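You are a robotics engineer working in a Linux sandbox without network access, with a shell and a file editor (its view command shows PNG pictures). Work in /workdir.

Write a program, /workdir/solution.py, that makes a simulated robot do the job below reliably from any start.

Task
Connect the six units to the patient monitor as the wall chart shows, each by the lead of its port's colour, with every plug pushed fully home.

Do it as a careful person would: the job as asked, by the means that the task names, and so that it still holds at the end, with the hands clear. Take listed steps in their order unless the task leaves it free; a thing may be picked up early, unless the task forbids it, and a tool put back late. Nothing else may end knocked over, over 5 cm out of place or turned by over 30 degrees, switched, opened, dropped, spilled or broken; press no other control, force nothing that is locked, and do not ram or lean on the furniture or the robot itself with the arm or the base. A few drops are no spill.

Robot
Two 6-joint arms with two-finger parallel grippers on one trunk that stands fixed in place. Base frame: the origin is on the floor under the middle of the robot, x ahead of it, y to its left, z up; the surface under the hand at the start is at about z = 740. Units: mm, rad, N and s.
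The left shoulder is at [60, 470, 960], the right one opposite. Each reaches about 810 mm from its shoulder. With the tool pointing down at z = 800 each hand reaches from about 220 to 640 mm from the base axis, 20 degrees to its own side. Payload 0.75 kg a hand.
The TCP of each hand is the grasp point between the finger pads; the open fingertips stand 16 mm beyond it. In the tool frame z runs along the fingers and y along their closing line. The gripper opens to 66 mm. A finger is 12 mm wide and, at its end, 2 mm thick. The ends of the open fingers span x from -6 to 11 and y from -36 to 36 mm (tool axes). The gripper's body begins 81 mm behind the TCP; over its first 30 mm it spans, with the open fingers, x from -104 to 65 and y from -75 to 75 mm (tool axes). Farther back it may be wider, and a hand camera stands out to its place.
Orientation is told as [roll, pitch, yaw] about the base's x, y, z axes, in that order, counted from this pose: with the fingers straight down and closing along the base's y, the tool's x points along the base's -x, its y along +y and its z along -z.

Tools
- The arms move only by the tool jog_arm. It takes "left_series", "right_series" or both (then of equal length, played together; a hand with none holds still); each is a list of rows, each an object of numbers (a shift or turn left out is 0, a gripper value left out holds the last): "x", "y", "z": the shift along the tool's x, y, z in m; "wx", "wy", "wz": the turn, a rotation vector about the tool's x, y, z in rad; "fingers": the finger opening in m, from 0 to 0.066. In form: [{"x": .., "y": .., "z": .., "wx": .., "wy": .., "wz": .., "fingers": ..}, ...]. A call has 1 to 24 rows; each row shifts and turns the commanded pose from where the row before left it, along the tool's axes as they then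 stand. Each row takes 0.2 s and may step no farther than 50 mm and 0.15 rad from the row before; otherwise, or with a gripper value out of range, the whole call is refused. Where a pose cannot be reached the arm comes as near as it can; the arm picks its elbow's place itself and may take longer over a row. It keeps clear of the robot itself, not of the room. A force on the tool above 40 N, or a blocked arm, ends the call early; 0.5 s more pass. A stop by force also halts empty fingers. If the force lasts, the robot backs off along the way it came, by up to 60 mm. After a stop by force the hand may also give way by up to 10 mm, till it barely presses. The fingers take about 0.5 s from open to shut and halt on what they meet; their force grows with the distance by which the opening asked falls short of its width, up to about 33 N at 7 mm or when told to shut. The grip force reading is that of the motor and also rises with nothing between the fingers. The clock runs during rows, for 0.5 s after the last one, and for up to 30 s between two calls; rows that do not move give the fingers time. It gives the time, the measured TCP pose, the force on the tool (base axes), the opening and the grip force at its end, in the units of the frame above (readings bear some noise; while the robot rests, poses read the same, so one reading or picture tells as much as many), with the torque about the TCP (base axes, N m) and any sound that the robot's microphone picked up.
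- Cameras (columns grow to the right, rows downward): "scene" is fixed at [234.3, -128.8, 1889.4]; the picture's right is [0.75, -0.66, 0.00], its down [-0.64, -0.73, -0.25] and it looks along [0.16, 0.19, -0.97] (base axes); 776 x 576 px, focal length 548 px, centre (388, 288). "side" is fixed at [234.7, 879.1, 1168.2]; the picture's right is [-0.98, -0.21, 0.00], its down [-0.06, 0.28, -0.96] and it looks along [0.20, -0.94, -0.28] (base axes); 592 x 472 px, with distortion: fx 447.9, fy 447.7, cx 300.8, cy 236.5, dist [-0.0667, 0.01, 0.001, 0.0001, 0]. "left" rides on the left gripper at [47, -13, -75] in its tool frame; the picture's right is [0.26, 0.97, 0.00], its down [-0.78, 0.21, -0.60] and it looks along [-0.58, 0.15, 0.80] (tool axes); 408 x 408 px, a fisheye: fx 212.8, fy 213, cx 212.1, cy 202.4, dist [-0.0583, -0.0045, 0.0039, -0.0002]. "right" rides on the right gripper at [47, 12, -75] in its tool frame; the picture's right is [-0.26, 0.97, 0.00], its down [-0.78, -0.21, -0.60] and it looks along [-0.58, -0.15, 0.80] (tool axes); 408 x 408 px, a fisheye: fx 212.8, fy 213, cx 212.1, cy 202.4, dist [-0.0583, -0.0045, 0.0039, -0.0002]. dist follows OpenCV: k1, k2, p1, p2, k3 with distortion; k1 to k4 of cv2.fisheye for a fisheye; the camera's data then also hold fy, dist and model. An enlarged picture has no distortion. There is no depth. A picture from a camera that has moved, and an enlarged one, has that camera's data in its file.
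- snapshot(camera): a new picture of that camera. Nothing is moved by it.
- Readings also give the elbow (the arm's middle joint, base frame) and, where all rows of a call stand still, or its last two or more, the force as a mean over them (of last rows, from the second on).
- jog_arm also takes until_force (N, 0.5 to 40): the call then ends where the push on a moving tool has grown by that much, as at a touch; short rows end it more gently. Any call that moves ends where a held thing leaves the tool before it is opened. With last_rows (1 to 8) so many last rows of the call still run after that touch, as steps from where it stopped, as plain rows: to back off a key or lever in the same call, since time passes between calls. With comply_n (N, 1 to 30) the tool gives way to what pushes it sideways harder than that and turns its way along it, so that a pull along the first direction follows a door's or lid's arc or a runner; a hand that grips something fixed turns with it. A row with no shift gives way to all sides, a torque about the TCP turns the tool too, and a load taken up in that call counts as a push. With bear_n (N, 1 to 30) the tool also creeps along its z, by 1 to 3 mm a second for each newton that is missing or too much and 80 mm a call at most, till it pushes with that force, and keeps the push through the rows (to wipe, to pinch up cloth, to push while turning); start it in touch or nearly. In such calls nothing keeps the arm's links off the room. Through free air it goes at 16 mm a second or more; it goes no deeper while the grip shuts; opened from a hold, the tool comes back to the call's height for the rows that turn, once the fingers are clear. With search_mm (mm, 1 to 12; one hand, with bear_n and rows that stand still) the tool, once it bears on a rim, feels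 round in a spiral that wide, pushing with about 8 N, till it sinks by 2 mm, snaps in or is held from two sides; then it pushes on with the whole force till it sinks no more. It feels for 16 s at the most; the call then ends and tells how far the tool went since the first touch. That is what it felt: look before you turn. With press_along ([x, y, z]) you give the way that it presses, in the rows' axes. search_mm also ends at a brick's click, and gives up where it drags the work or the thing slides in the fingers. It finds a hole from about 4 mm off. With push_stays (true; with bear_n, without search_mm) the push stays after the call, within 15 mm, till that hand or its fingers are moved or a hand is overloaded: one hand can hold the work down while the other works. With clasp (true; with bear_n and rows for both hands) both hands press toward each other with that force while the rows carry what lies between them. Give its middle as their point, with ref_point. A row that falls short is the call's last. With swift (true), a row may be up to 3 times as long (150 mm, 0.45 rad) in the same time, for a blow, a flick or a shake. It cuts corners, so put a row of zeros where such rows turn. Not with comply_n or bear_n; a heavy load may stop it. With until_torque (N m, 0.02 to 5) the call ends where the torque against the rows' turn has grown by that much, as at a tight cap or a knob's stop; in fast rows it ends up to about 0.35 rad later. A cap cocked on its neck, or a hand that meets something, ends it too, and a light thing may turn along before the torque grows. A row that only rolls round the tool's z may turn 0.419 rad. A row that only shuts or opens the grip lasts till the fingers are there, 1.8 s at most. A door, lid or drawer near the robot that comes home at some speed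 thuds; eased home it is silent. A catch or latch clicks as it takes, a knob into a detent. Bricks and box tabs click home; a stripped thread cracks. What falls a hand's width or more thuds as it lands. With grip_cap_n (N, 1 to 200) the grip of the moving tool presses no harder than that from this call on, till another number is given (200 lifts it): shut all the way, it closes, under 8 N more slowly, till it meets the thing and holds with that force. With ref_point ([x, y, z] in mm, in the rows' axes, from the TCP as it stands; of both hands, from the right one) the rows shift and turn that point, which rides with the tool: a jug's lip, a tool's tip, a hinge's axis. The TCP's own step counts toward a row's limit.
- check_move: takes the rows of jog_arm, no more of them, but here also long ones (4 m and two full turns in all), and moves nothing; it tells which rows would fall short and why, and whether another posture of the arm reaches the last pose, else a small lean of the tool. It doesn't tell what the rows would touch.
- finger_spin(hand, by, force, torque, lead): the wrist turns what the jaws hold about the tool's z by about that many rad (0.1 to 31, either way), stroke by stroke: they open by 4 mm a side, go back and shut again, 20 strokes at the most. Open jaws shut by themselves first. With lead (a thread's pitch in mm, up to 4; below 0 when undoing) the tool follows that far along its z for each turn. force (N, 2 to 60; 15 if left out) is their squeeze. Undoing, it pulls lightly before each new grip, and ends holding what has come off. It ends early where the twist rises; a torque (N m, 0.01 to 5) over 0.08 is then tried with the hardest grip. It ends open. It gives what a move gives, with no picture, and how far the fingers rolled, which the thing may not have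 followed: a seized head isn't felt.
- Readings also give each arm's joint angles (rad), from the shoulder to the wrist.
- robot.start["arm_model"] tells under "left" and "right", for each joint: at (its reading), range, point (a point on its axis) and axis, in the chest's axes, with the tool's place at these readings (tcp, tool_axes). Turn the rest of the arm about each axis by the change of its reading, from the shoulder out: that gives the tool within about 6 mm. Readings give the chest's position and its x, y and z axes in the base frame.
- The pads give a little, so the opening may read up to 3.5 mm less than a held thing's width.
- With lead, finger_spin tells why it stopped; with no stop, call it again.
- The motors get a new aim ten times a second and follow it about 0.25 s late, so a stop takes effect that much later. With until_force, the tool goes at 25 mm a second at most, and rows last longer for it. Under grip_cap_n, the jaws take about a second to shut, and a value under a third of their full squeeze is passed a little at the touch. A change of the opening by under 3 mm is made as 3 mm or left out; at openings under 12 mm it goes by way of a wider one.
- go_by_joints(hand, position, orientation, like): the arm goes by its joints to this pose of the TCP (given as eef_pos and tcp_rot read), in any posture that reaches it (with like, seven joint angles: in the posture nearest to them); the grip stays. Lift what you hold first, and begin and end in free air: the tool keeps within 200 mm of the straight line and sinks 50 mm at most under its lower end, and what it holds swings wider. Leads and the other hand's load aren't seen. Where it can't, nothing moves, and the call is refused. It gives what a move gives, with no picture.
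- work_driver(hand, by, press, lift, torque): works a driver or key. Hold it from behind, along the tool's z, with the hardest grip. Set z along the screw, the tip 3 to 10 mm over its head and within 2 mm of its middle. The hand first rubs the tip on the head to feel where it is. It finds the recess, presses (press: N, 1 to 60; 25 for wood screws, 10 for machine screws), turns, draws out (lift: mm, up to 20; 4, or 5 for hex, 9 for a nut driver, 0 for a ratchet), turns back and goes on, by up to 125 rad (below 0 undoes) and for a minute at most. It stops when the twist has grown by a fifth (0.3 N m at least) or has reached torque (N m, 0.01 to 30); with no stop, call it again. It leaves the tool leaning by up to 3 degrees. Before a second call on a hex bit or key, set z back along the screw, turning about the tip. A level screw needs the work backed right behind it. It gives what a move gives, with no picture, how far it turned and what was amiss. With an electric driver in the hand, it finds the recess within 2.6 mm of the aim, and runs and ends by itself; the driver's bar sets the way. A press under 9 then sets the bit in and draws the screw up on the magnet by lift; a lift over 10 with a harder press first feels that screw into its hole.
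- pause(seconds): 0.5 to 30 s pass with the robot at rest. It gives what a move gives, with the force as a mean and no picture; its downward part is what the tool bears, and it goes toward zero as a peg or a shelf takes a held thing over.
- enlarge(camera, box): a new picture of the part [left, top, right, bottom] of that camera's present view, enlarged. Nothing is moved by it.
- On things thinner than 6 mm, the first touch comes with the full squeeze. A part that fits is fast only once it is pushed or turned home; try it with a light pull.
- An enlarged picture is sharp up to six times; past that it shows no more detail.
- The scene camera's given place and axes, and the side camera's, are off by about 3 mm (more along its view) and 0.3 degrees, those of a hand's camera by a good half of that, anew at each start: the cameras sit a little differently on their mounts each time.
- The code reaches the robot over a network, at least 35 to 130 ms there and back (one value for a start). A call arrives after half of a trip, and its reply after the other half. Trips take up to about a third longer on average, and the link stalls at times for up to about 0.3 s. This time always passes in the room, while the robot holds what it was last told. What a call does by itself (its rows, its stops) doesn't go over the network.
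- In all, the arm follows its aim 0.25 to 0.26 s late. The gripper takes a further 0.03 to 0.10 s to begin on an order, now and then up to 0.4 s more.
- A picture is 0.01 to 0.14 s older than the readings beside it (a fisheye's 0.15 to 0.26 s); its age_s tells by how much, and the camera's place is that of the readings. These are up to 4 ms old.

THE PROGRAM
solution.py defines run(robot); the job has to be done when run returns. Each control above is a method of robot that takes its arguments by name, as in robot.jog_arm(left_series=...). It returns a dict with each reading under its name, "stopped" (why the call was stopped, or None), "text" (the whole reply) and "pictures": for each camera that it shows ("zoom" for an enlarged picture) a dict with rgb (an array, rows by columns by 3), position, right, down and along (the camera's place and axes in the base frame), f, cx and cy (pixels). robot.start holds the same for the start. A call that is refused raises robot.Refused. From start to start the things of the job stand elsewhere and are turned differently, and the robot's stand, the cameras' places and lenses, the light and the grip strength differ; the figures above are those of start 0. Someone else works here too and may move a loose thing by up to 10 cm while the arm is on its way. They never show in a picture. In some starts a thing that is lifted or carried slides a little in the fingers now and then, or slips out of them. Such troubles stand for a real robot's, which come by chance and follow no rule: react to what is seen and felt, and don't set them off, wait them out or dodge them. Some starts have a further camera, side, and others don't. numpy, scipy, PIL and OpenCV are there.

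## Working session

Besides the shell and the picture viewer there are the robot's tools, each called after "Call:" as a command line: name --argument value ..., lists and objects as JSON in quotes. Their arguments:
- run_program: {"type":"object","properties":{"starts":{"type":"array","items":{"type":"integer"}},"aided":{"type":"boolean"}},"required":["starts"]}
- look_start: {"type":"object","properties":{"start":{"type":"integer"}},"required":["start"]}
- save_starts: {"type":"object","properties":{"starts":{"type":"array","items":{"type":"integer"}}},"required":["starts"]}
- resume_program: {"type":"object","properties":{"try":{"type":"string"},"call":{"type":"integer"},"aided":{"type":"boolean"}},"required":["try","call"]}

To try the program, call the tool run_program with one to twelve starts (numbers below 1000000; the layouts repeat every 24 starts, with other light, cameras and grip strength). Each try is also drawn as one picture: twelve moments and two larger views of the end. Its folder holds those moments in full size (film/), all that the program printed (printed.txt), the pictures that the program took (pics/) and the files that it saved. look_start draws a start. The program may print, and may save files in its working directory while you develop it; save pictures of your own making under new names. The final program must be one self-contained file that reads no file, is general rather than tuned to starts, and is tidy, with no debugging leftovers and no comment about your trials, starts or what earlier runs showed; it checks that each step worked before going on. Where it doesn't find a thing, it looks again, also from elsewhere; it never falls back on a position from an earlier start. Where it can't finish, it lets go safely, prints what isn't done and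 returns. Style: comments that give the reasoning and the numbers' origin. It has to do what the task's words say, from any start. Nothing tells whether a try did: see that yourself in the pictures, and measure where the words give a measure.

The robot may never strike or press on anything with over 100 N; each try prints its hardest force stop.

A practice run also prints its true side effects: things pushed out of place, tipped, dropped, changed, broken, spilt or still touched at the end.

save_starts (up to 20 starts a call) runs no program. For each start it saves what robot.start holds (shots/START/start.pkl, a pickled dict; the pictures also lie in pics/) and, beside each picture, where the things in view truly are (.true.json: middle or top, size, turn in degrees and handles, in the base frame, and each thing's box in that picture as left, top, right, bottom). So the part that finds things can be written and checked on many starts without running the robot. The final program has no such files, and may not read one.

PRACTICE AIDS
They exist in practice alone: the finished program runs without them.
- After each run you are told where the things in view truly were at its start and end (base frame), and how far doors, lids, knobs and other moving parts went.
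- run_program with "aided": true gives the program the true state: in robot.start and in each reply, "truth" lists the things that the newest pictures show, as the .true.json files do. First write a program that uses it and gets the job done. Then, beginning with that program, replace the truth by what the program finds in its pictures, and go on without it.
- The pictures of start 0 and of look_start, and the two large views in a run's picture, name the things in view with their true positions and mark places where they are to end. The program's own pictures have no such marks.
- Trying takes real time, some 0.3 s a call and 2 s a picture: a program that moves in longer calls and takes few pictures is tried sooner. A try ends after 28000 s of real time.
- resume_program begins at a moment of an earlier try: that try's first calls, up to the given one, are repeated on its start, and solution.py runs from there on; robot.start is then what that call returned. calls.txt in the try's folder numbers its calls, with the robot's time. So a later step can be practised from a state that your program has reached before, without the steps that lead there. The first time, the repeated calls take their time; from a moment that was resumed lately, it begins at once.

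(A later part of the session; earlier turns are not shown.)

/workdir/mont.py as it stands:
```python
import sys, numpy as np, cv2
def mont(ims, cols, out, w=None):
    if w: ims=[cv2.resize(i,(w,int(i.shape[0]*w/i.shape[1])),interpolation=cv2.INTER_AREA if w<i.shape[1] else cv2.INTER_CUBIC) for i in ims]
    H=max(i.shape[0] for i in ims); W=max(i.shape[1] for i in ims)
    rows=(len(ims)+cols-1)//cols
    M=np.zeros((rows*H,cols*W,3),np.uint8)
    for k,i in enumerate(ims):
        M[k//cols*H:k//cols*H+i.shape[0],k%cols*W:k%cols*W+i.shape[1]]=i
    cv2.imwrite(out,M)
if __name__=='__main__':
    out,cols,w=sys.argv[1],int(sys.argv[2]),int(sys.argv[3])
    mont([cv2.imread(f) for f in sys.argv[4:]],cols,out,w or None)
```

View /workdir/v/a.png

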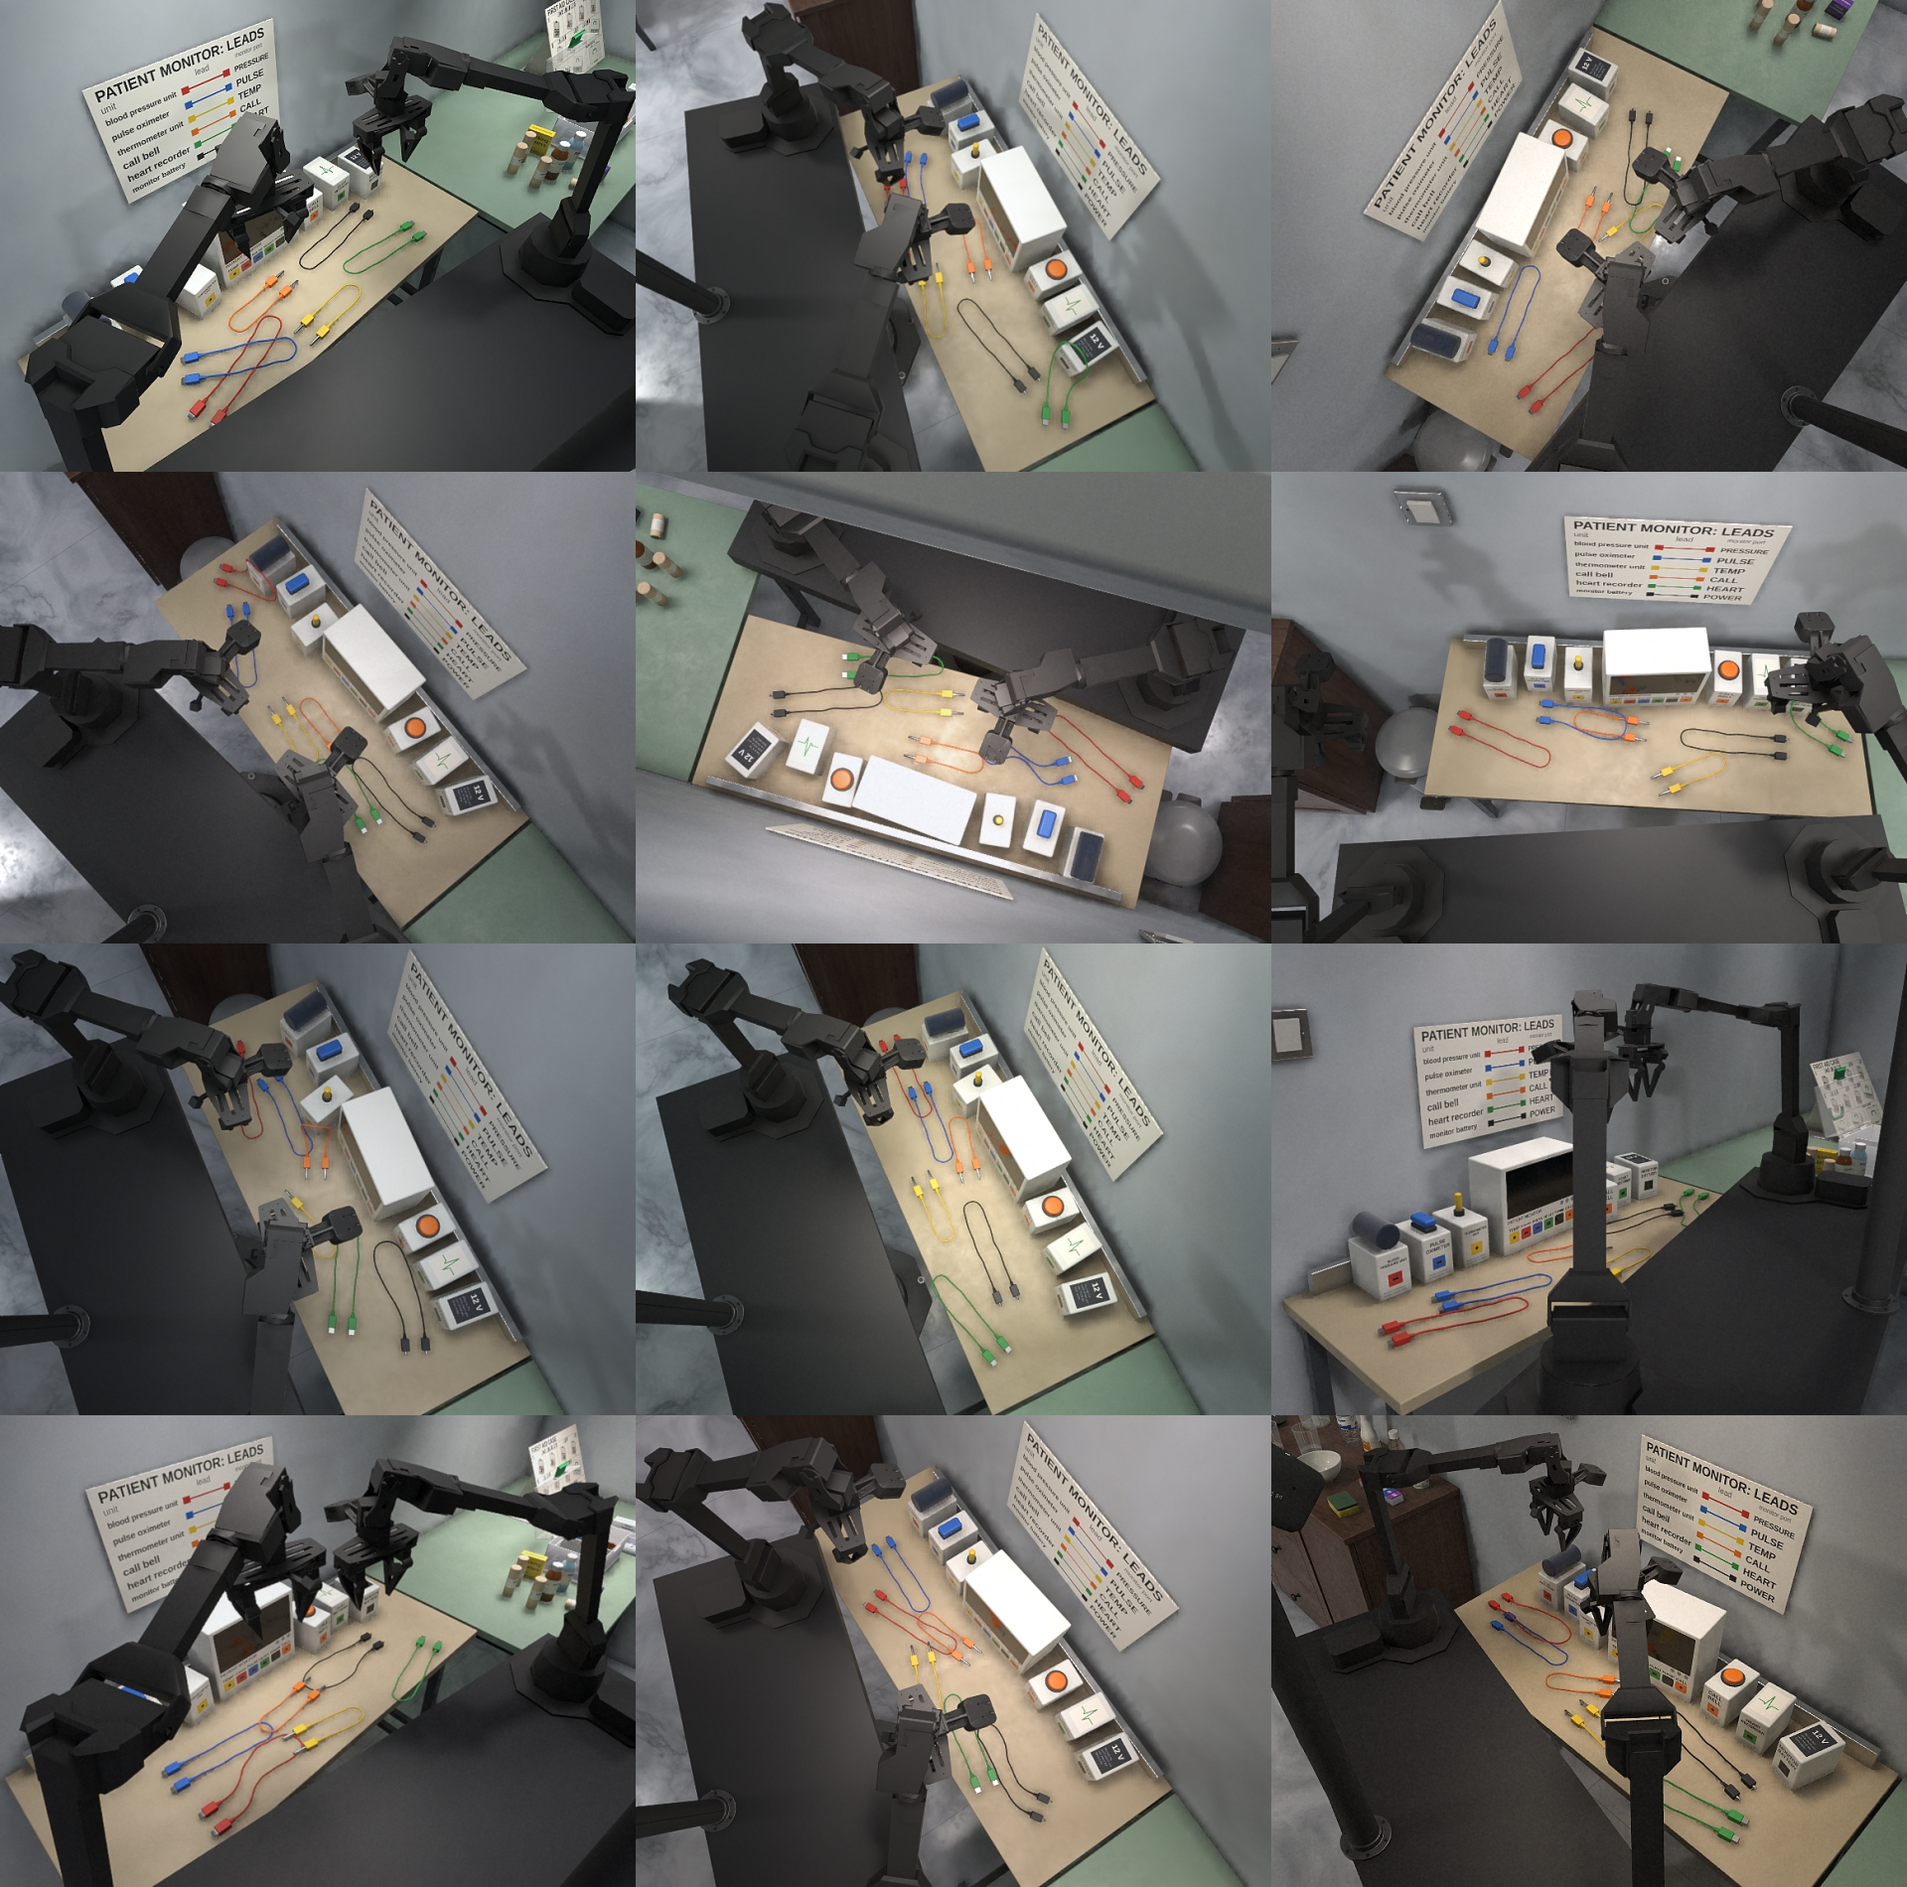

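```bash
cd /workdir; cat > base.py <<'E'
import numpy as np, cv2, time, pickle
from scipy.spatial.transform import Rotation as Rot
R0=np.diag([-1.,1.,-1.])
def rpy2R(r): return Rot.from_euler('xyz',r).as_matrix()@R0
def R2rpy(R): return Rot.from_matrix(R@R0).as_euler('xyz')
def pose(r,h): return np.array(r[h+'_eef_pos'],float), rpy2R(r[h+'_tcp_rot'])
def rows_between(p0,Ra,p1,Rb,step=40,ang=0.12,n=None):
    rv=Rot.from_matrix(Ra.T@Rb).as_rotvec()
    n=n or max(1,int(np.ceil(max(np.linalg.norm(p1-p0)/step,np.linalg.norm(rv)/ang))))
    rows=[];R=Ra
    for i in range(n):
        d=R.T@(p1-p0)/n/1000
        w=rv/n
        rows.append(dict(x=d[0],y=d[1],z=d[2],wx=w[0],wy=w[1],wz=w[2]))
        R=R@Rot.from_rotvec(w).as_matrix()
    return [{k:float(v) for k,v in r.items()} for r in rows]
E
cat base.py > solution.py; cat >> solution.py <<'E'
def run(robot):
    r=robot.start
    print([k for k in dir(robot) if not k.startswith('_')])
    print(r.get('truth'))
    cmd={h:pose(r,h) for h in('left','right')}
    def go(h,p,rpy,**k):
        p=np.array(p,float);R=rpy2R(rpy)
        rows=rows_between(*cmd[h],p,R)
        t=time.time()
        r=robot.jog_arm(**{h+'_series':rows},**k)
        cmd[h]=(p,R)
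        print('GO',h,p,rpy,'->',r[h+'_eef_pos'],r[h+'_tcp_rot'],r[h+'_ft_force'],r['stopped'],r['time'],list(r['pictures']),round(time.time()-t,2))
        return r
    r=go('right',[300,-300,1100],[0,0,0])
    print(r['text'])
    r=go('left',[380,60,1000],[0,-0.3,0])
    r=go('left',[380,60,900],[0,-0.5,0])
    for i in range(3):
        r=robot.jog_arm(left_series=[{}]); print(r['left_eef_pos'],r['left_tcp_rot'],r['time'])
    r=go('left',[440,20,830],[0,-0.6,0])
    t=time.time();r=robot.snapshot(camera='left');print(time.time()-t, r['text'], r.keys())
    for box in([0,0,408,408],[100,60,308,268],[160,120,228,188],[140,140,280,220]):
        t=time.time();r=robot.enlarge(camera='left',box=box);print(time.time()-t,r['text'],{k:(v if k!='rgb' else v.shape) for k,v in r['pictures']['zoom'].items()})
    t=time.time();r=robot.enlarge(camera='scene',box=[300,170,430,300]);print(time.time()-t,r['text'],{k:(v if k!='rgb' else v.shape) for k,v in r['pictures']['zoom'].items()})
    r=robot.enlarge(camera='scene',box=[430,380,560,510])
    r=robot.enlarge(camera='side',box=[180,330,310,440])
    print(robot.check_move(left_series=[dict(z=0.4)]))
    print(r.get('truth'))
E
```

```text
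(no output)
```

Call:
run_program --starts '[0]' --aided true

```text
start 0: the program ran to its end; ended at 10 s after 16 calls; force stops 0; side effects: none; picture: runs/004_start0/film.png
truly, at the start (base frame, mm): red lead middle [367.0, 210.0, 743.0]; red plug middle [372.0, 341.0, 747.0], turned -7.0 degrees; red plug middle [417.0, 335.0, 747.0], turned -7.0 degrees; blue lead middle [457.0, 209.0, 744.0]; blue plug middle [462.0, 339.0, 747.0], turned -21.0 degrees; blue plug middle [505.0, 323.0, 747.0], turned -21.0 degrees; yellow lead middle [385.0, 20.0, 743.0]; yellow plug middle [348.0, 116.0, 747.0], turned 8.0 degrees; yellow plug middle [394.0, 123.0, 747.0], turned 8.0 degrees; orange lead middle [486.0, 119.0, 743.0]; orange plug middle [439.0, 27.0, 747.0], turned 166.0 degrees; orange plug middle [483.0, 16.0, 747.0], turned 166.0 degrees; green lead middle [263.0, -135.0, 743.0]; green plug middle [282.0, -263.0, 747.0], turned -161.0 degrees; green plug middle [325.0, -248.0, 747.0], turned -161.0 degrees; black lead middle [415.0, -226.0, 743.0]
truly, at the end (base frame, mm): red lead middle [367.0, 210.0, 743.0]; red plug middle [372.0, 341.0, 747.0], turned -7.0 degrees; red plug middle [417.0, 335.0, 747.0], turned -7.0 degrees; blue lead middle [457.0, 209.0, 744.0]; blue plug middle [462.0, 339.0, 747.0], turned -21.0 degrees; blue plug middle [505.0, 323.0, 747.0], turned -21.0 degrees; yellow lead middle [385.0, 20.0, 743.0]; yellow plug middle [348.0, 116.0, 747.0], turned 8.0 degrees; yellow plug middle [394.0, 123.0, 747.0], turned 8.0 degrees; orange lead middle [486.0, 119.0, 743.0]; orange plug middle [439.0, 27.0, 747.0], turned 166.0 degrees; orange plug middle [483.0, 16.0, 747.0], turned 166.0 degrees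; green lead middle [263.0, -135.0, 743.0]; green plug middle [282.0, -263.0, 747.0], turned -161.0 degrees; green plug middle [325.0, -248.0, 747.0], turned -161.0 degrees; black lead middle [415.0, -226.0, 743.0]
747.0}], 'pictures': {}}
[{'name': 'red lead', 'centre': [367.0, 210.0, 743.0], 'corners': [[369.0, 319.0, 747.0], [318.0, 136.0, 742.0], [395.0, 139.0, 742.0], [414.0, 313.0, 747.0]], 'top_z': 747.0}, {'name': 'red plug', 'centre': [372.0, 341.0, 747.0], 'size': [18.0, 14.0, 49.0], 'yaw': -7.0, 'tilt': 90, 'foot_top_z': [740.0, 754.0]}, {'name': 'red plug', 'centre': [417.0, 335.0, 747.0], 'size': [18.0, 14.0, 49.0], 'yaw': -7.0, 'tilt': 90, 'foot_top_z': [740.0, 754.0]}, {'name': 'blue lead', 'centre': [457.0, 209.0, 744.0], 'corners': [[454.0, 318.0, 747.0], [424.0, 127.0, 743.0], [459.0, 121.0, 746.0], [497.0, 302.0, 747.0]], 'top_z': 747.0}, {'name': 'blue plug', 'centre': [462.0, 339.0, 747.0], 'size': [18.0, 14.0, 49.0], 'yaw': -21.0, 'tilt': 90, 'foot_top_z': [740.0, 754.0]}, {'name': 'blue plug', 'centre': [505.0, 323.0, 747.0], 'size': [18.0, 14.0, 49.0], 'yaw': -21.0, 'tilt': 90, 'foot_top_z': [740.0, 754.0]}, {'name': 'yellow lead', 'centre': [385.0, 20.0, 743.0], 'corners': [[353.0, 84.0, 747.0], [375.0, -34.0, 742.0], [407.0, -32.0, 742.0], [399.0, 90.0, 747.0]], 'top_z': 747.0}, {'name': 'yellow plug', 'centre': [348.0, 116.0, 747.0], 'size': [18.0, 14.0, 70.0], 'yaw': 8.0, 'tilt': 90, 'foot_top_z': [740.0, 754.0]}, {'name': 'yellow plug', 'centre': [394.0, 123.0, 747.0], 'size': [18.0, 14.0, 70.0], 'yaw': 8.0, 'tilt': 90, 'foot_top_z': [740.0, 754.0]}, {'name': 'orange lead', 'centre': [486.0, 119.0, 743.0], 'corners': [[447.0, 59.0, 747.0], [491.0, 48.0, 747.0], [515.0, 165.0, 742.0], [482.0, 172.0, 742.0]], 'top_z': 747.0}, {'name': 'orange plug',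 'centre': [439.0, 27.0, 747.0], 'size': [18.0, 14.0, 70.0], 'yaw': 166.0, 'tilt': 90, 'foot_top_z': [740.0, 754.0]}, {'name': 'orange plug', 'centre': [483.0, 16.0, 747.0], 'size': [18.0, 14.0, 70.0], 'yaw': 166.0, 'tilt': 90, 'foot_top_z': [740.0, 754.0]}, {'name': 'green lead', 'centre': [263.0, -135.0, 743.0], 'corners': [[222.0, -56.0, 742.0], [274.0, -240.0, 747.0], [318.0, -225.0, 747.0], [248.0, -43.0, 742.0]], 'top_z': 747.0}, {'name': 'green plug', 'centre': [282.0, -263.0, 747.0], 'size': [18.0, 14.0, 53.0], 'yaw': -161.0, 'tilt': 90, 'foot_top_z': [740.0, 754.0]}, {'name': 'green plug', 'centre': [325.0, -248.0, 747.0], 'size': [18.0, 14.0, 53.0], 'yaw': -161.0, 'tilt': 90, 'foot_top_z': [740.0, 754.0]}, {'name': 'black lead', 'centre': [415.0, -226.0, 743.0], 'corners': [[364.0, -331.0, 747.0], [406.0, -349.0, 747.0], [455.0, -129.0, 742.0], [423.0, -123.0, 742.0]], 'top_z': 747.0}]
```

```bash
cd /workdir; ls -R runs/004_start0; cut -c1-900 runs/004_start0/printed.txt; cat runs/004_start0/calls.txt | cut -c1-200
```

```text
runs/004_start0:
calls.txt
film
film.png
pics
printed.txt
solution.py

runs/004_start0/film:
00_0s.png
01_0s.png
02_0s.png
03_6s.png
04_6s.png
05_6s.png
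06_6s.png
07_6s.png
08_6s.png
09_10s.png
10_10s.png
11_10s.png

runs/004_start0/pics:
000_left.json
000_left.png
000_right.json
000_right.png
000_scene.json
000_scene.png
000_side.json
000_side.png
009_left.json
009_left.png
010_zoom.json
010_zoom.png
011_zoom.json
011_zoom.png
012_zoom.json
012_zoom.png
013_zoom.json
013_zoom.png
014_zoom.json
014_zoom.png
015_zoom.json
015_zoom.png
016_zoom.json
016_zoom.png
['Refused', 'start']
[{'name': 'red lead', 'centre': [367.0, 210.0, 743.0], 'corners': [[369.0, 319.0, 747.0], [318.0, 136.0, 742.0], [395.0, 139.0, 742.0], [414.0, 313.0, 747.0]], 'top_z': 747.0}, {'name': 'red plug', 'centre': [372.0, 341.0, 747.0], 'size': [18.0, 14.0, 49.0], 'yaw': -7.0, 'tilt': 90, 'foot_top_z': [740.0, 754.0]}, {'name': 'red plug', 'centre': [417.0, 335.0, 747.0], 'size': [18.0, 14.0, 49.0], 'yaw': -7.0, 'tilt': 90, 'foot_top_z': [740.0, 754.0]}, {'name': 'blue lead', 'centre': [457.0, 209.0, 744.0], 'corners': [[454.0, 318.0, 747.0], [424.0, 127.0, 743.0], [459.0, 121.0, 746.0], [497.0, 302.0, 747.0]], 'top_z': 747.0}, {'name': 'blue plug', 'centre': [462.0, 339.0, 747.0], 'size': [18.0, 14.0, 49.0], 'yaw': -21.0, 'tilt': 90, 'foot_top_z': [740.0, 754.0]}, {'name': 'blue plug', 'centre': [505.0, 323.0, 747.0], 'size': [18.0, 14.0, 49.0], 'yaw': -21.0, 'tilt': 90, 'foot_top_z': [740.0,
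GO right [ 300. -300. 1100.] [0, 0, 0] -> [301.5, -298.9, 1098.3] [0.004, 0.007, -0.002] [6.4, 4.1, 5.0] None 1.8 [] 1.1
time: 1.8
left_eef_pos: [300.5, 187.0, 1104.5]
left_tcp_rot: [0.01, 0.01, -0.004]
left_ft_force: [-1.5, 1.7, -1.5]
left_ft_torque: [-0.06, 0.05, -0.02]
left_grip_width: 65.9
left_gripper_force: 0.2
left_joint angles: [0.866, 0.063, 0.0, 1.344, 0.002, 1.749, 0.862]
left_elbow: [111.1, 409.9, 1256.0]
right_eef_pos: [301.5, -298.9, 1098.3]
right_tcp_rot: [0.004, 0.007, -0.002]
right_ft_force: [6.4, 4.1, 5.0]
right_ft_torque: [-0.15, 0.1, -0.04]
right_grip_width: 65.9
right_gripper_force: 0.0
right_joint angles: [0.611, -0.201, 0.0, 1.665, 0.007, 1.682, 0.613]
right_elbow: [59.0, -471.1, 1266.0]
right joints allow a turn about the tool's z of: [2.443, -3.665]
chest position: [-0.1, 0.0, 960.0]
chest axes: [[1.0, 0.0, 0.0], [0.0, 1.0, 0.0], [0.0, 0.0, 1.0]]
GO left [ 380.   60. 1000.] [0, -0.3, 0] -> [376.6, 61.8, 999.8] [0.007, -0.29, 0.002] [-6.0, 9.2, -2.6] None 3.5 [] 0.96
GO left [380.  60. 900.] [0, -0.5, 0] -> [380.1, 59.0, 904.7] [-0.01, -0.497, 0.007] [0.9, -0.8, 3.8] None 4.7 [] 0.76
[380.8, 59.5, 903.8] [-0.009, -0.501, 0.005] 5.5
[380.8, 59.5, 903.8] [-0.009, -0.501, 0.005] 6.3
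[380.8, 59.5, 903.8] [-0.009, -0.501, 0.005] 7.2
GO left [440.  20. 830.] [0, -0.6, 0] -> [435.1, 23.7, 829.5] [0.012, -0.59, -0.006] [-4.7, 8.6, 1.9] None 8.4 [] 0.76
0.5733451843261719 taken dict_keys(['stopped', 'text', 'taken', 'truth', 'pictures'])
0.38479113578796387 0.45 times; it has an f, cx and cy of its own {'position': array([354.9,  10.5, 863.3]), 'right': array([-0.2133,  0.9679, -0.1328]), 'down': array([0.3104, 0.1961, 0.9302]), 'along': array([ 0.9263,  0.1572, -0.3423]), 'f': 95.1, 'cx': 203.8, 'cy': 203.8, 'age_s': 0.223, 'rgb': (408, 408, 3)}
0.42380452156066895 1.37 times; it has an f, cx and cy of its own {'position': array([354.8,  10.1, 863.4]), 'right': array([-0.2135,  0.9678, -0.1335]), 'down': array([0.3101, 0.1967, 0.9302]), 'along': array([ 0.9264,  0.1572, -0.3421]), 'f': 292.4, 'cx': 224.8, 'cy': 293.5, 'age_s': 0.22, 'rgb': (408, 408, 3)}
0.3336811065673828 5.41 times; it has an f, cx and cy of its own {'position': array([354.8,  10.1, 863.4]), 'right': array([-0.2135,  0.9678, -0.1336]), 'down': array([0.31  , 0.1968, 0.9302]), 'along': array([ 0.9265,  0.1572, -0.3421]), 'f': 1151.4, 'cx': 311.8, 'cy': 486.1, 'age_s': 0.216, 'rgb': (408, 408, 3)}
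0.3283376693725586 2.69 times; it has an f, cx and cy of its own {'position': array([354.8,  10.1, 863.4]), 'right': array([-0.2135,  0.9678, -0.1336]), 'down': array([0.31  , 0.1968, 0.9302]), 'along': array([ 0.9265,  0.1572, -0.342 ]), 'f': 571.4, 'cx': 210.5, 'cy': 269.9, 'age_s': 0.202, 'rgb': (408, 408, 3)}
0.47075796127319336 4.43 times; it has an f, cx and cy of its own {'position': array([ 234.3, -128.8, 1889.4]), 'right': array([ 0.7504, -0.661 ,  0.    ]), 'down': array([-0.6401, -0.7267, -0.2493]), 'along': array([ 0.1648,  0.1871, -0.9684]), 'f': 2426.3, 'cx': 489.9, 'cy': 522.8, 'age_s': 0.045, 'rgb': (576, 776, 3)}
{'stopped': None, 'text': 'left hand would fall short: row 1 (row 1: joint 2 at its end (1 is at the shoulder); short by 248.0 mm and 0.0 rad; no clear posture reaches the last pose from here)', 'left hand would fall short': 'row 1 (row 1: joint 2 at its end (1 is at the shoulder); short by 248.0 mm and 0.0 rad; no clear posture reaches the last pose from here)', 'truth': [{'name': 'red lead', 'centre': [367.0, 210.0, 743.0], 'corners': [[369.0, 319.0, 747.0], [318.0, 136.0, 742.0], [395.0, 139.0, 742.0], [414.0, 313.0, 747.0]], 'top_z': 747.0}, {'name': 'red plug', 'centre': [372.0, 341.0, 747.0], 'size': [18.0, 14.0, 49.0], 'yaw': -7.0, 'tilt': 90, 'foot_top_z': [740.0, 754.0]}, {'name': 'red plug', 'centre': [417.0, 335.0, 747.0], 'size': [18.0, 14.0, 49.0], 'yaw': -7.0, 'tilt': 90, 'foot_top_z': [740.0, 754.0]}, {'name': 'blue lead', 'centre': [457.0, 209.0, 744.0], 'corners': [[454.
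[{'name': 'red lead', 'centre': [367.0, 210.0, 743.0], 'corners': [[369.0, 319.0, 747.0], [318.0, 136.0, 742.0], [395.0, 139.0, 742.0], [414.0, 313.0, 747.0]], 'top_z': 747.0}, {'name': 'red plug', 'centre': [372.0, 341.0, 747.0], 'size': [18.0, 14.0, 49.0], 'yaw': -7.0, 'tilt': 90, 'foot_top_z': [740.0, 754.0]}, {'name': 'red plug', 'centre': [417.0, 335.0, 747.0], 'size': [18.0, 14.0, 49.0], 'yaw': -7.0, 'tilt': 90, 'foot_top_z': [740.0, 754.0]}, {'name': 'blue lead', 'centre': [457.0, 209.0, 744.0], 'corners': [[454.0, 318.0, 747.0], [424.0, 127.0, 743.0], [459.0, 121.0, 746.0], [497.0, 302.0, 747.0]], 'top_z': 747.0}, {'name': 'blue plug', 'centre': [462.0, 339.0, 747.0], 'size': [18.0, 14.0, 49.0], 'yaw': -21.0, 'tilt': 90, 'foot_top_z': [740.0, 754.0]}, {'name': 'blue plug', 'centre': [505.0, 323.0, 747.0], 'size': [18.0, 14.0, 49.0], 'yaw': -21.0, 'tilt': 90, 'foot_top_z': [740.0,
1 1.8 s jog_arm
2 3.5 s jog_arm
3 4.7 s jog_arm
4 5.5 s jog_arm
5 6.3 s jog_arm
6 7.2 s jog_arm
7 8.4 s jog_arm
8 8.5 s snapshot
9 8.6 s enlarge
10 8.8 s enlarge
11 8.9 s enlarge
12 9.0 s enlarge
13 9.1 s enlarge
14 9.2 s enlarge
15 9.4 s enlarge
16 9.5 s check_move
```

View /workdir/runs/004_start0/film.png

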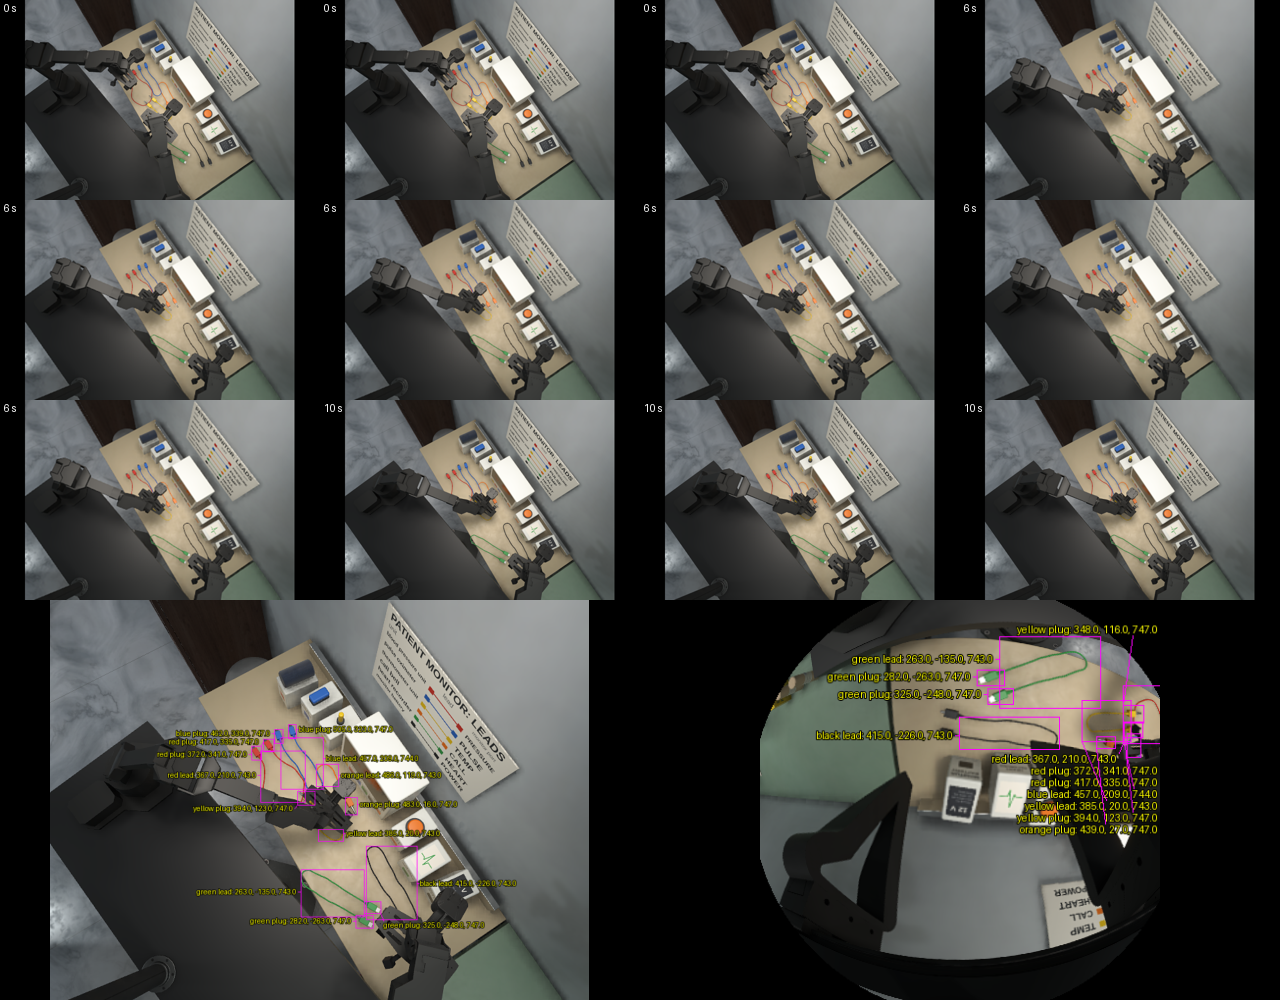

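```bash
cd /workdir; python3 - <<'E'
import cv2
from mont import mont
d='runs/004_start0/pics/'
ims=[cv2.imread(d+f)[::-1,::-1] for f in ['009_left.png','010_zoom.png','011_zoom.png','012_zoom.png','013_zoom.png']]
mont(ims,3,'v/a.png',600)
mont([cv2.imread(d+f) for f in ['014_zoom.png','015_zoom.png','016_zoom.png']],3,'v/b.png',640)
E
```

```text
(no output)
```

View /workdir/v/a.png

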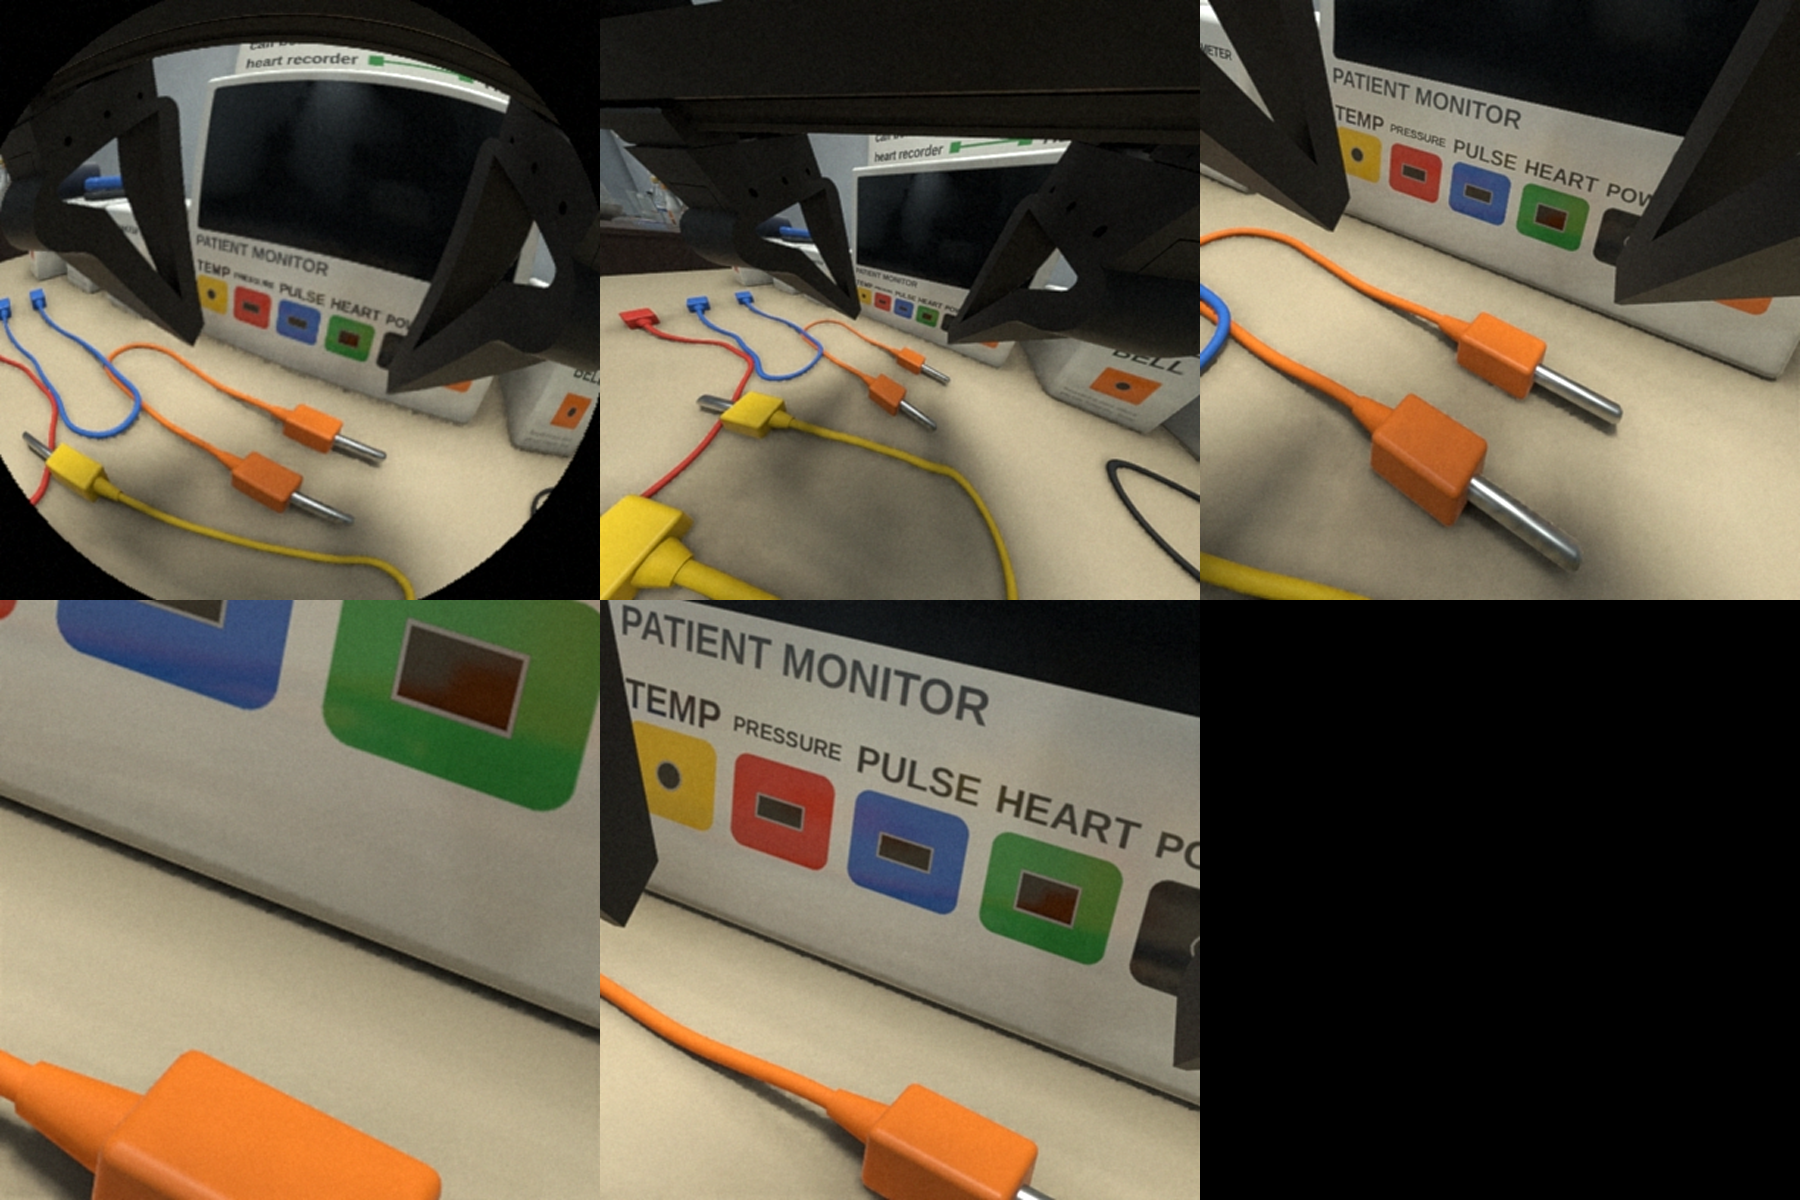

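View /workdir/v/b.png

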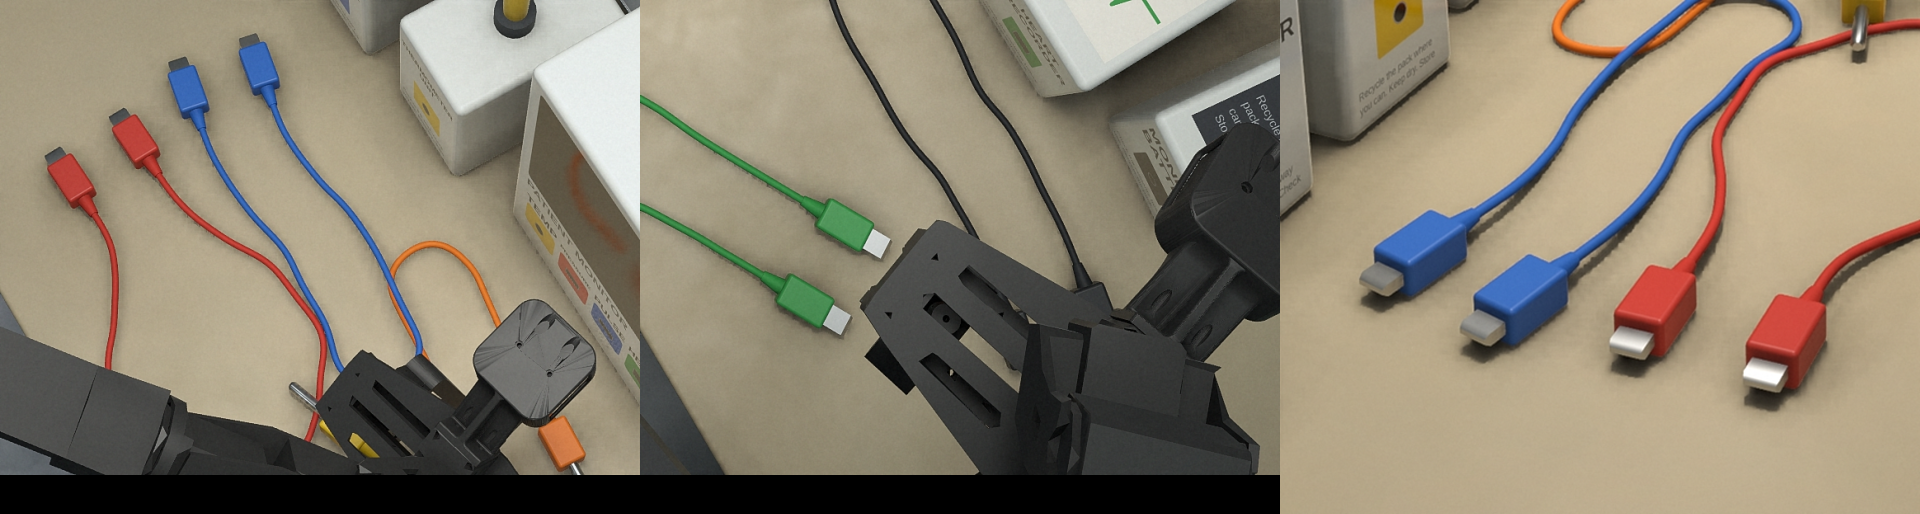

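```bash
cd /workdir
cat >> base.py <<'E'

SH={'left':np.array([60.,470,960]),'right':np.array([60.,-470,960])}
SG={'left':np.array([-1,1,1,-1,1,-1.]),'right':np.array([1,1,1,1,1,1.])}
L1=np.hypot(59.55,300);A1=np.arctan2(59.55,300);L2=300.;L3=199.75
def rx(a): c,s=np.cos(a),np.sin(a); return np.array([[1,0,0],[0,c,-s],[0,s,c]])
def ry(a): c,s=np.cos(a),np.sin(a); return np.array([[c,0,s],[0,1,0],[-s,0,c]])
def rz(a): c,s=np.cos(a),np.sin(a); return np.array([[c,-s,0],[s,c,0],[0,0,1]])
def joints(r,h): return np.array(r[h+'_joint angles'])[[0,1,3,4,5,6]]*SG[h]
def fk(h,q,jac=False):
    Ra=rz(q[0]);Rb=Ra@ry(q[1]);e=SH[h]+Rb@[59.55,0,300]
    Rc=Rb@ry(q[2]);w=e+Rc[:,2]*L2
    Rd=Rc@rz(q[3]);Re=Rd@ry(q[4]);Rf=Re@rz(q[5]);p=w+Rf[:,2]*L3
    if not jac: return p,Rf
    ax=[Ra[:,2],Ra[:,1],Ra[:,1],Rc[:,2],Rd[:,1],Rf[:,2]];pt=[SH[h],SH[h],e,w,w,w]
    return p,Rf,np.array([np.r_[np.cross(a,p-o),a] for a,o in zip(ax,pt)]).T
def ik(h,p,R,near):
    w=p-R[:,2]*L3-SH[h];d=np.linalg.norm(w)
    c=(d*d-L1*L1-L2*L2)/(2*L1*L2)
    if abs(c)>1: return None
    b=np.arccos(c);q0=np.arctan2(w[1],w[0])
    q1=np.arctan2(np.hypot(w[0],w[1]),w[2])-np.arctan2(L2*np.sin(b),L1+L2*np.cos(b))-A1;q2=b+A1
    M=(rz(q0)@ry(q1+q2)).T@R
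    q4=np.arccos(np.clip(M[2,2],-1,1));q3=np.arctan2(M[1,2],M[0,2]);q5=np.arctan2(M[2,1],-M[2,0])
    S=[np.array([q0,q1,q2,q3,q4,q5]),np.array([q0,q1,q2,q3+np.pi,-q4,q5+np.pi])]
    S=[near+(s-near+np.pi)%(2*np.pi)-np.pi for s in S]
    return min(S,key=lambda s:np.abs(s-near).sum())
class Log:
    def __init__(s,robot): s.robot=robot;s.log=[('start',{},robot.start)];s.start=robot.start;s.Refused=robot.Refused
    def __getattr__(s,n):
        def f(**k):
            r=getattr(s.robot,n)(**k);s.log.append((n,k,r));return r
        return f
    def save(s): pickle.dump(s.log,open('log.pkl','wb'))
E
python3 - <<'E'
from base import *
for s in (0,5,17):
  r=pickle.load(open(f'shots/{s}/start.pkl','rb'))
  for h in('left','right'):
    q=np.array(r['arm_model'][h]['at'])[[0,1,3,4,5,6]]*SG[h]
    p,R=fk(h,q);p1,R1=pose(r,h)
    print(p-p1,Rot.from_matrix(R.T@R1).as_rotvec(),ik(h,p1,R1,q)-q, r['arm_model'][h]['point'][1])
    c=r['pictures'][h];print(R1.T@(c['position']-p1),(R1.T@np.c_[c['right'],c['down'],c['along']]).T.round(4).tolist(),c['f'],c['cx'],c['cy'],c['dist'],c['rgb'].shape)
E
```

```text
[-0.15883208  0.02202478 -0.07983893] [ 0.00079165 -0.00128483  0.00011152] [ 3.94981705e-05 -5.43106165e-04  4.02462940e-04  4.68583596e-04
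 -1.29641376e-03  2.33504663e-04] [60.0, 470.0, 0.0]
[ 47.78545867 -12.65137841 -73.75603409] [[0.2571, 0.9664, -0.0011], [-0.7752, 0.2056, -0.5975], [-0.5771, 0.1544, 0.802]] 212.8 212.1 202.4 [-0.0583 -0.0045  0.0039 -0.0002] (408, 408, 3)
[-0.12373894  0.06742604 -0.0037    ] [ 0.00042082 -0.00103508  0.00158667] [ 0.00017539 -0.00012925  0.00019205 -0.00116779 -0.00019995  0.00138725] [60.0, -470.0, 0.0]
[ 47.31091874  12.57954833 -75.36074529] [[-0.2552, 0.9668, -0.001], [-0.7756, -0.2054, -0.597], [-0.5774, -0.1515, 0.8022]] 212.8 212.1 202.4 [-0.0583 -0.0045  0.0039 -0.0002] (408, 408, 3)
[-0.200239    0.16219668 -0.00503173] [-0.00014457 -0.00176299 -0.00045784] [-0.00060987  0.00019221 -0.00028606  0.00148959 -0.0009304  -0.00066014] [60.0, 470.0, 0.0]
[ 47.94089947 -12.20154904 -74.07059038] [[0.2556, 0.9668, -0.0007], [-0.7765, 0.2049, -0.5958], [-0.576, 0.1529, 0.8031]] 212.8 212.1 202.4 [-0.0583 -0.0045  0.0039 -0.0002] (408, 408, 3)
[ 0.06650063  0.12076897 -0.09197425] [-0.0004056  -0.00118887  0.00118633] [ 0.00036966 -0.00142513  0.00191637 -0.00087457 -0.00142428  0.0012924 ] [60.0, -470.0, 0.0]
[ 47.10086148  12.78547821 -75.58637705] [[-0.2566, 0.9665, 0.0003], [-0.7759, -0.2058, -0.5962], [-0.5763, -0.1532, 0.8027]] 212.8 212.1 202.4 [-0.0583 -0.0045  0.0039 -0.0002] (408, 408, 3)
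[ 0.0125131  -0.08269894 -0.05164491] [-0.00012791 -0.00089996 -0.00103233] [ 0.00023248 -0.00055184  0.00028123  0.0001412  -0.00062941 -0.00075387] [60.0, 470.0, 0.0]
[ 47.61552097 -12.25868245 -73.95861591] [[0.2571, 0.9664, 0.0002], [-0.7754, 0.2064, -0.5968], [-0.5768, 0.1534, 0.8024]] 212.8 212.1 202.4 [-0.0583 -0.0045  0.0039 -0.0002] (408, 408, 3)
[-0.09589969  0.15873766  0.1024496 ] [-0.00069653 -0.00030021  0.00019307] [-0.00089083 -0.00057048  0.00099601  0.00046343 -0.00104161 -0.00051441] [60.0, -470.0, 0.0]
[ 47.10808398  12.90689072 -75.51338024] [[-0.2558, 0.9667, 0.0005], [-0.7753, -0.2049, -0.5975], [-0.5774, -0.1533, 0.8019]] 212.8 212.1 202.4 [-0.0583 -0.0045  0.0039 -0.0002] (408, 408, 3)
```

```bash
cd /workdir; cat base.py > solution.py; cat >> solution.py <<'E'
def run(robot):
    robot=Log(robot)
    try: main(robot)
    finally: robot.save()
def main(robot):
    r=robot.start
    cmd={h:pose(r,h) for h in('left','right')}
    qc={h:ik(h,*cmd[h],joints(r,h)) for h in cmd}
    rec=[]
    def goq(h,q,n=None,**k):
        rows=[];q0=qc[h];p,R=cmd[h];p1,R1=fk(h,q)
        n=n or int(np.ceil(max(np.linalg.norm(p1-p)/30,np.abs(q-q0).max()/0.08,1)))
        for i in range(n):
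            p1,R1=fk(h,q0+(q-q0)*(i+1)/n);rows+=rows_between(p,R,p1,R1,n=1);p,R=p1,R1
        rows+=[{},{}]
        for i in range(0,len(rows),24): r=robot.jog_arm(**{h+'_series':rows[i:i+24]},**k)
        cmd[h]=(p,R);qc[h]=q
        rec.append((h,q,r))
        return r
    def go(h,p,rpy): return goq(h,ik(h,np.array(p,float),rpy2R(rpy),qc[h]))
    go('right',[300,-450,1100],[0,0,0])
    go('left',[380,200,1000],[0,-0.5,0])
    go('left',[420,100,860],[0,-0.785,0])
    q0=qc['left'].copy()
    for j in range(6):
        for d in [.03,.025,.02,.015,.01,.005,0,-.005,-.01,-.015,-.02,-.025,-.03,-.02,-.01,0]:
            q=q0.copy();q[j]+=d;goq('left',q)
    rng=np.random.default_rng(0)
    for i in range(20):
        go('left',[rng.uniform(380,450),rng.uniform(30,400),rng.uniform(820,900)],[0,-0.785,rng.uniform(-.3,.3)])
        r=robot.pause(seconds=1);rec.append(('left',qc['left'],r))
    pickle.dump(rec,open('rec.pkl','wb'))
E
```

```text
(no output)
```

Call:
run_program --starts '[0]'

```text
start 0: the program ran to its end; ended at 222 s after 140 calls; force stops 0; side effects: none; picture: runs/005_start0/film.png
truly, at the start (base frame, mm): red lead middle [367.0, 210.0, 743.0]; red plug middle [372.0, 341.0, 747.0], turned -7.0 degrees; red plug middle [417.0, 335.0, 747.0], turned -7.0 degrees; blue lead middle [457.0, 209.0, 744.0]; blue plug middle [462.0, 339.0, 747.0], turned -21.0 degrees; blue plug middle [505.0, 323.0, 747.0], turned -21.0 degrees; yellow lead middle [385.0, 20.0, 743.0]; yellow plug middle [348.0, 116.0, 747.0], turned 8.0 degrees; yellow plug middle [394.0, 123.0, 747.0], turned 8.0 degrees; orange lead middle [486.0, 119.0, 743.0]; orange plug middle [439.0, 27.0, 747.0], turned 166.0 degrees; orange plug middle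 [483.0, 16.0, 747.0], turned 166.0 degrees; green lead middle [263.0, -135.0, 743.0]; green plug middle [282.0, -263.0, 747.0], turned -161.0 degrees; green plug middle [325.0, -248.0, 747.0], turned -161.0 degrees; black lead middle [415.0, -226.0, 743.0]
truly, at the end (base frame, mm): red lead middle [367.0, 210.0, 743.0]; red plug middle [372.0, 341.0, 747.0], turned -7.0 degrees; red plug middle [417.0, 335.0, 747.0], turned -7.0 degrees; blue lead middle [457.0, 209.0, 744.0]; blue plug middle [462.0, 339.0, 747.0], turned -21.0 degrees; blue plug middle [505.0, 323.0, 747.0], turned -21.0 degrees; yellow lead middle [385.0, 20.0, 743.0]; yellow plug middle [348.0, 116.0, 747.0], turned 8.0 degrees; yellow plug middle [394.0, 123.0, 747.0], turned 8.0 degrees; orange lead middle [486.0, 119.0, 743.0]; orange plug middle [439.0, 27.0, 747.0], turned 166.0 degrees; orange plug middle [483.0, 16.0, 747.0], turned 166.0 degrees; green lead middle [263.0, -135.0, 743.0]; green plug middle [282.0, -263.0, 747.0], turned -161.0 degrees; green plug middle [325.0, -248.0, 747.0], turned -161.0 degrees; black lead middle [415.0, -226.0, 743.0]
```

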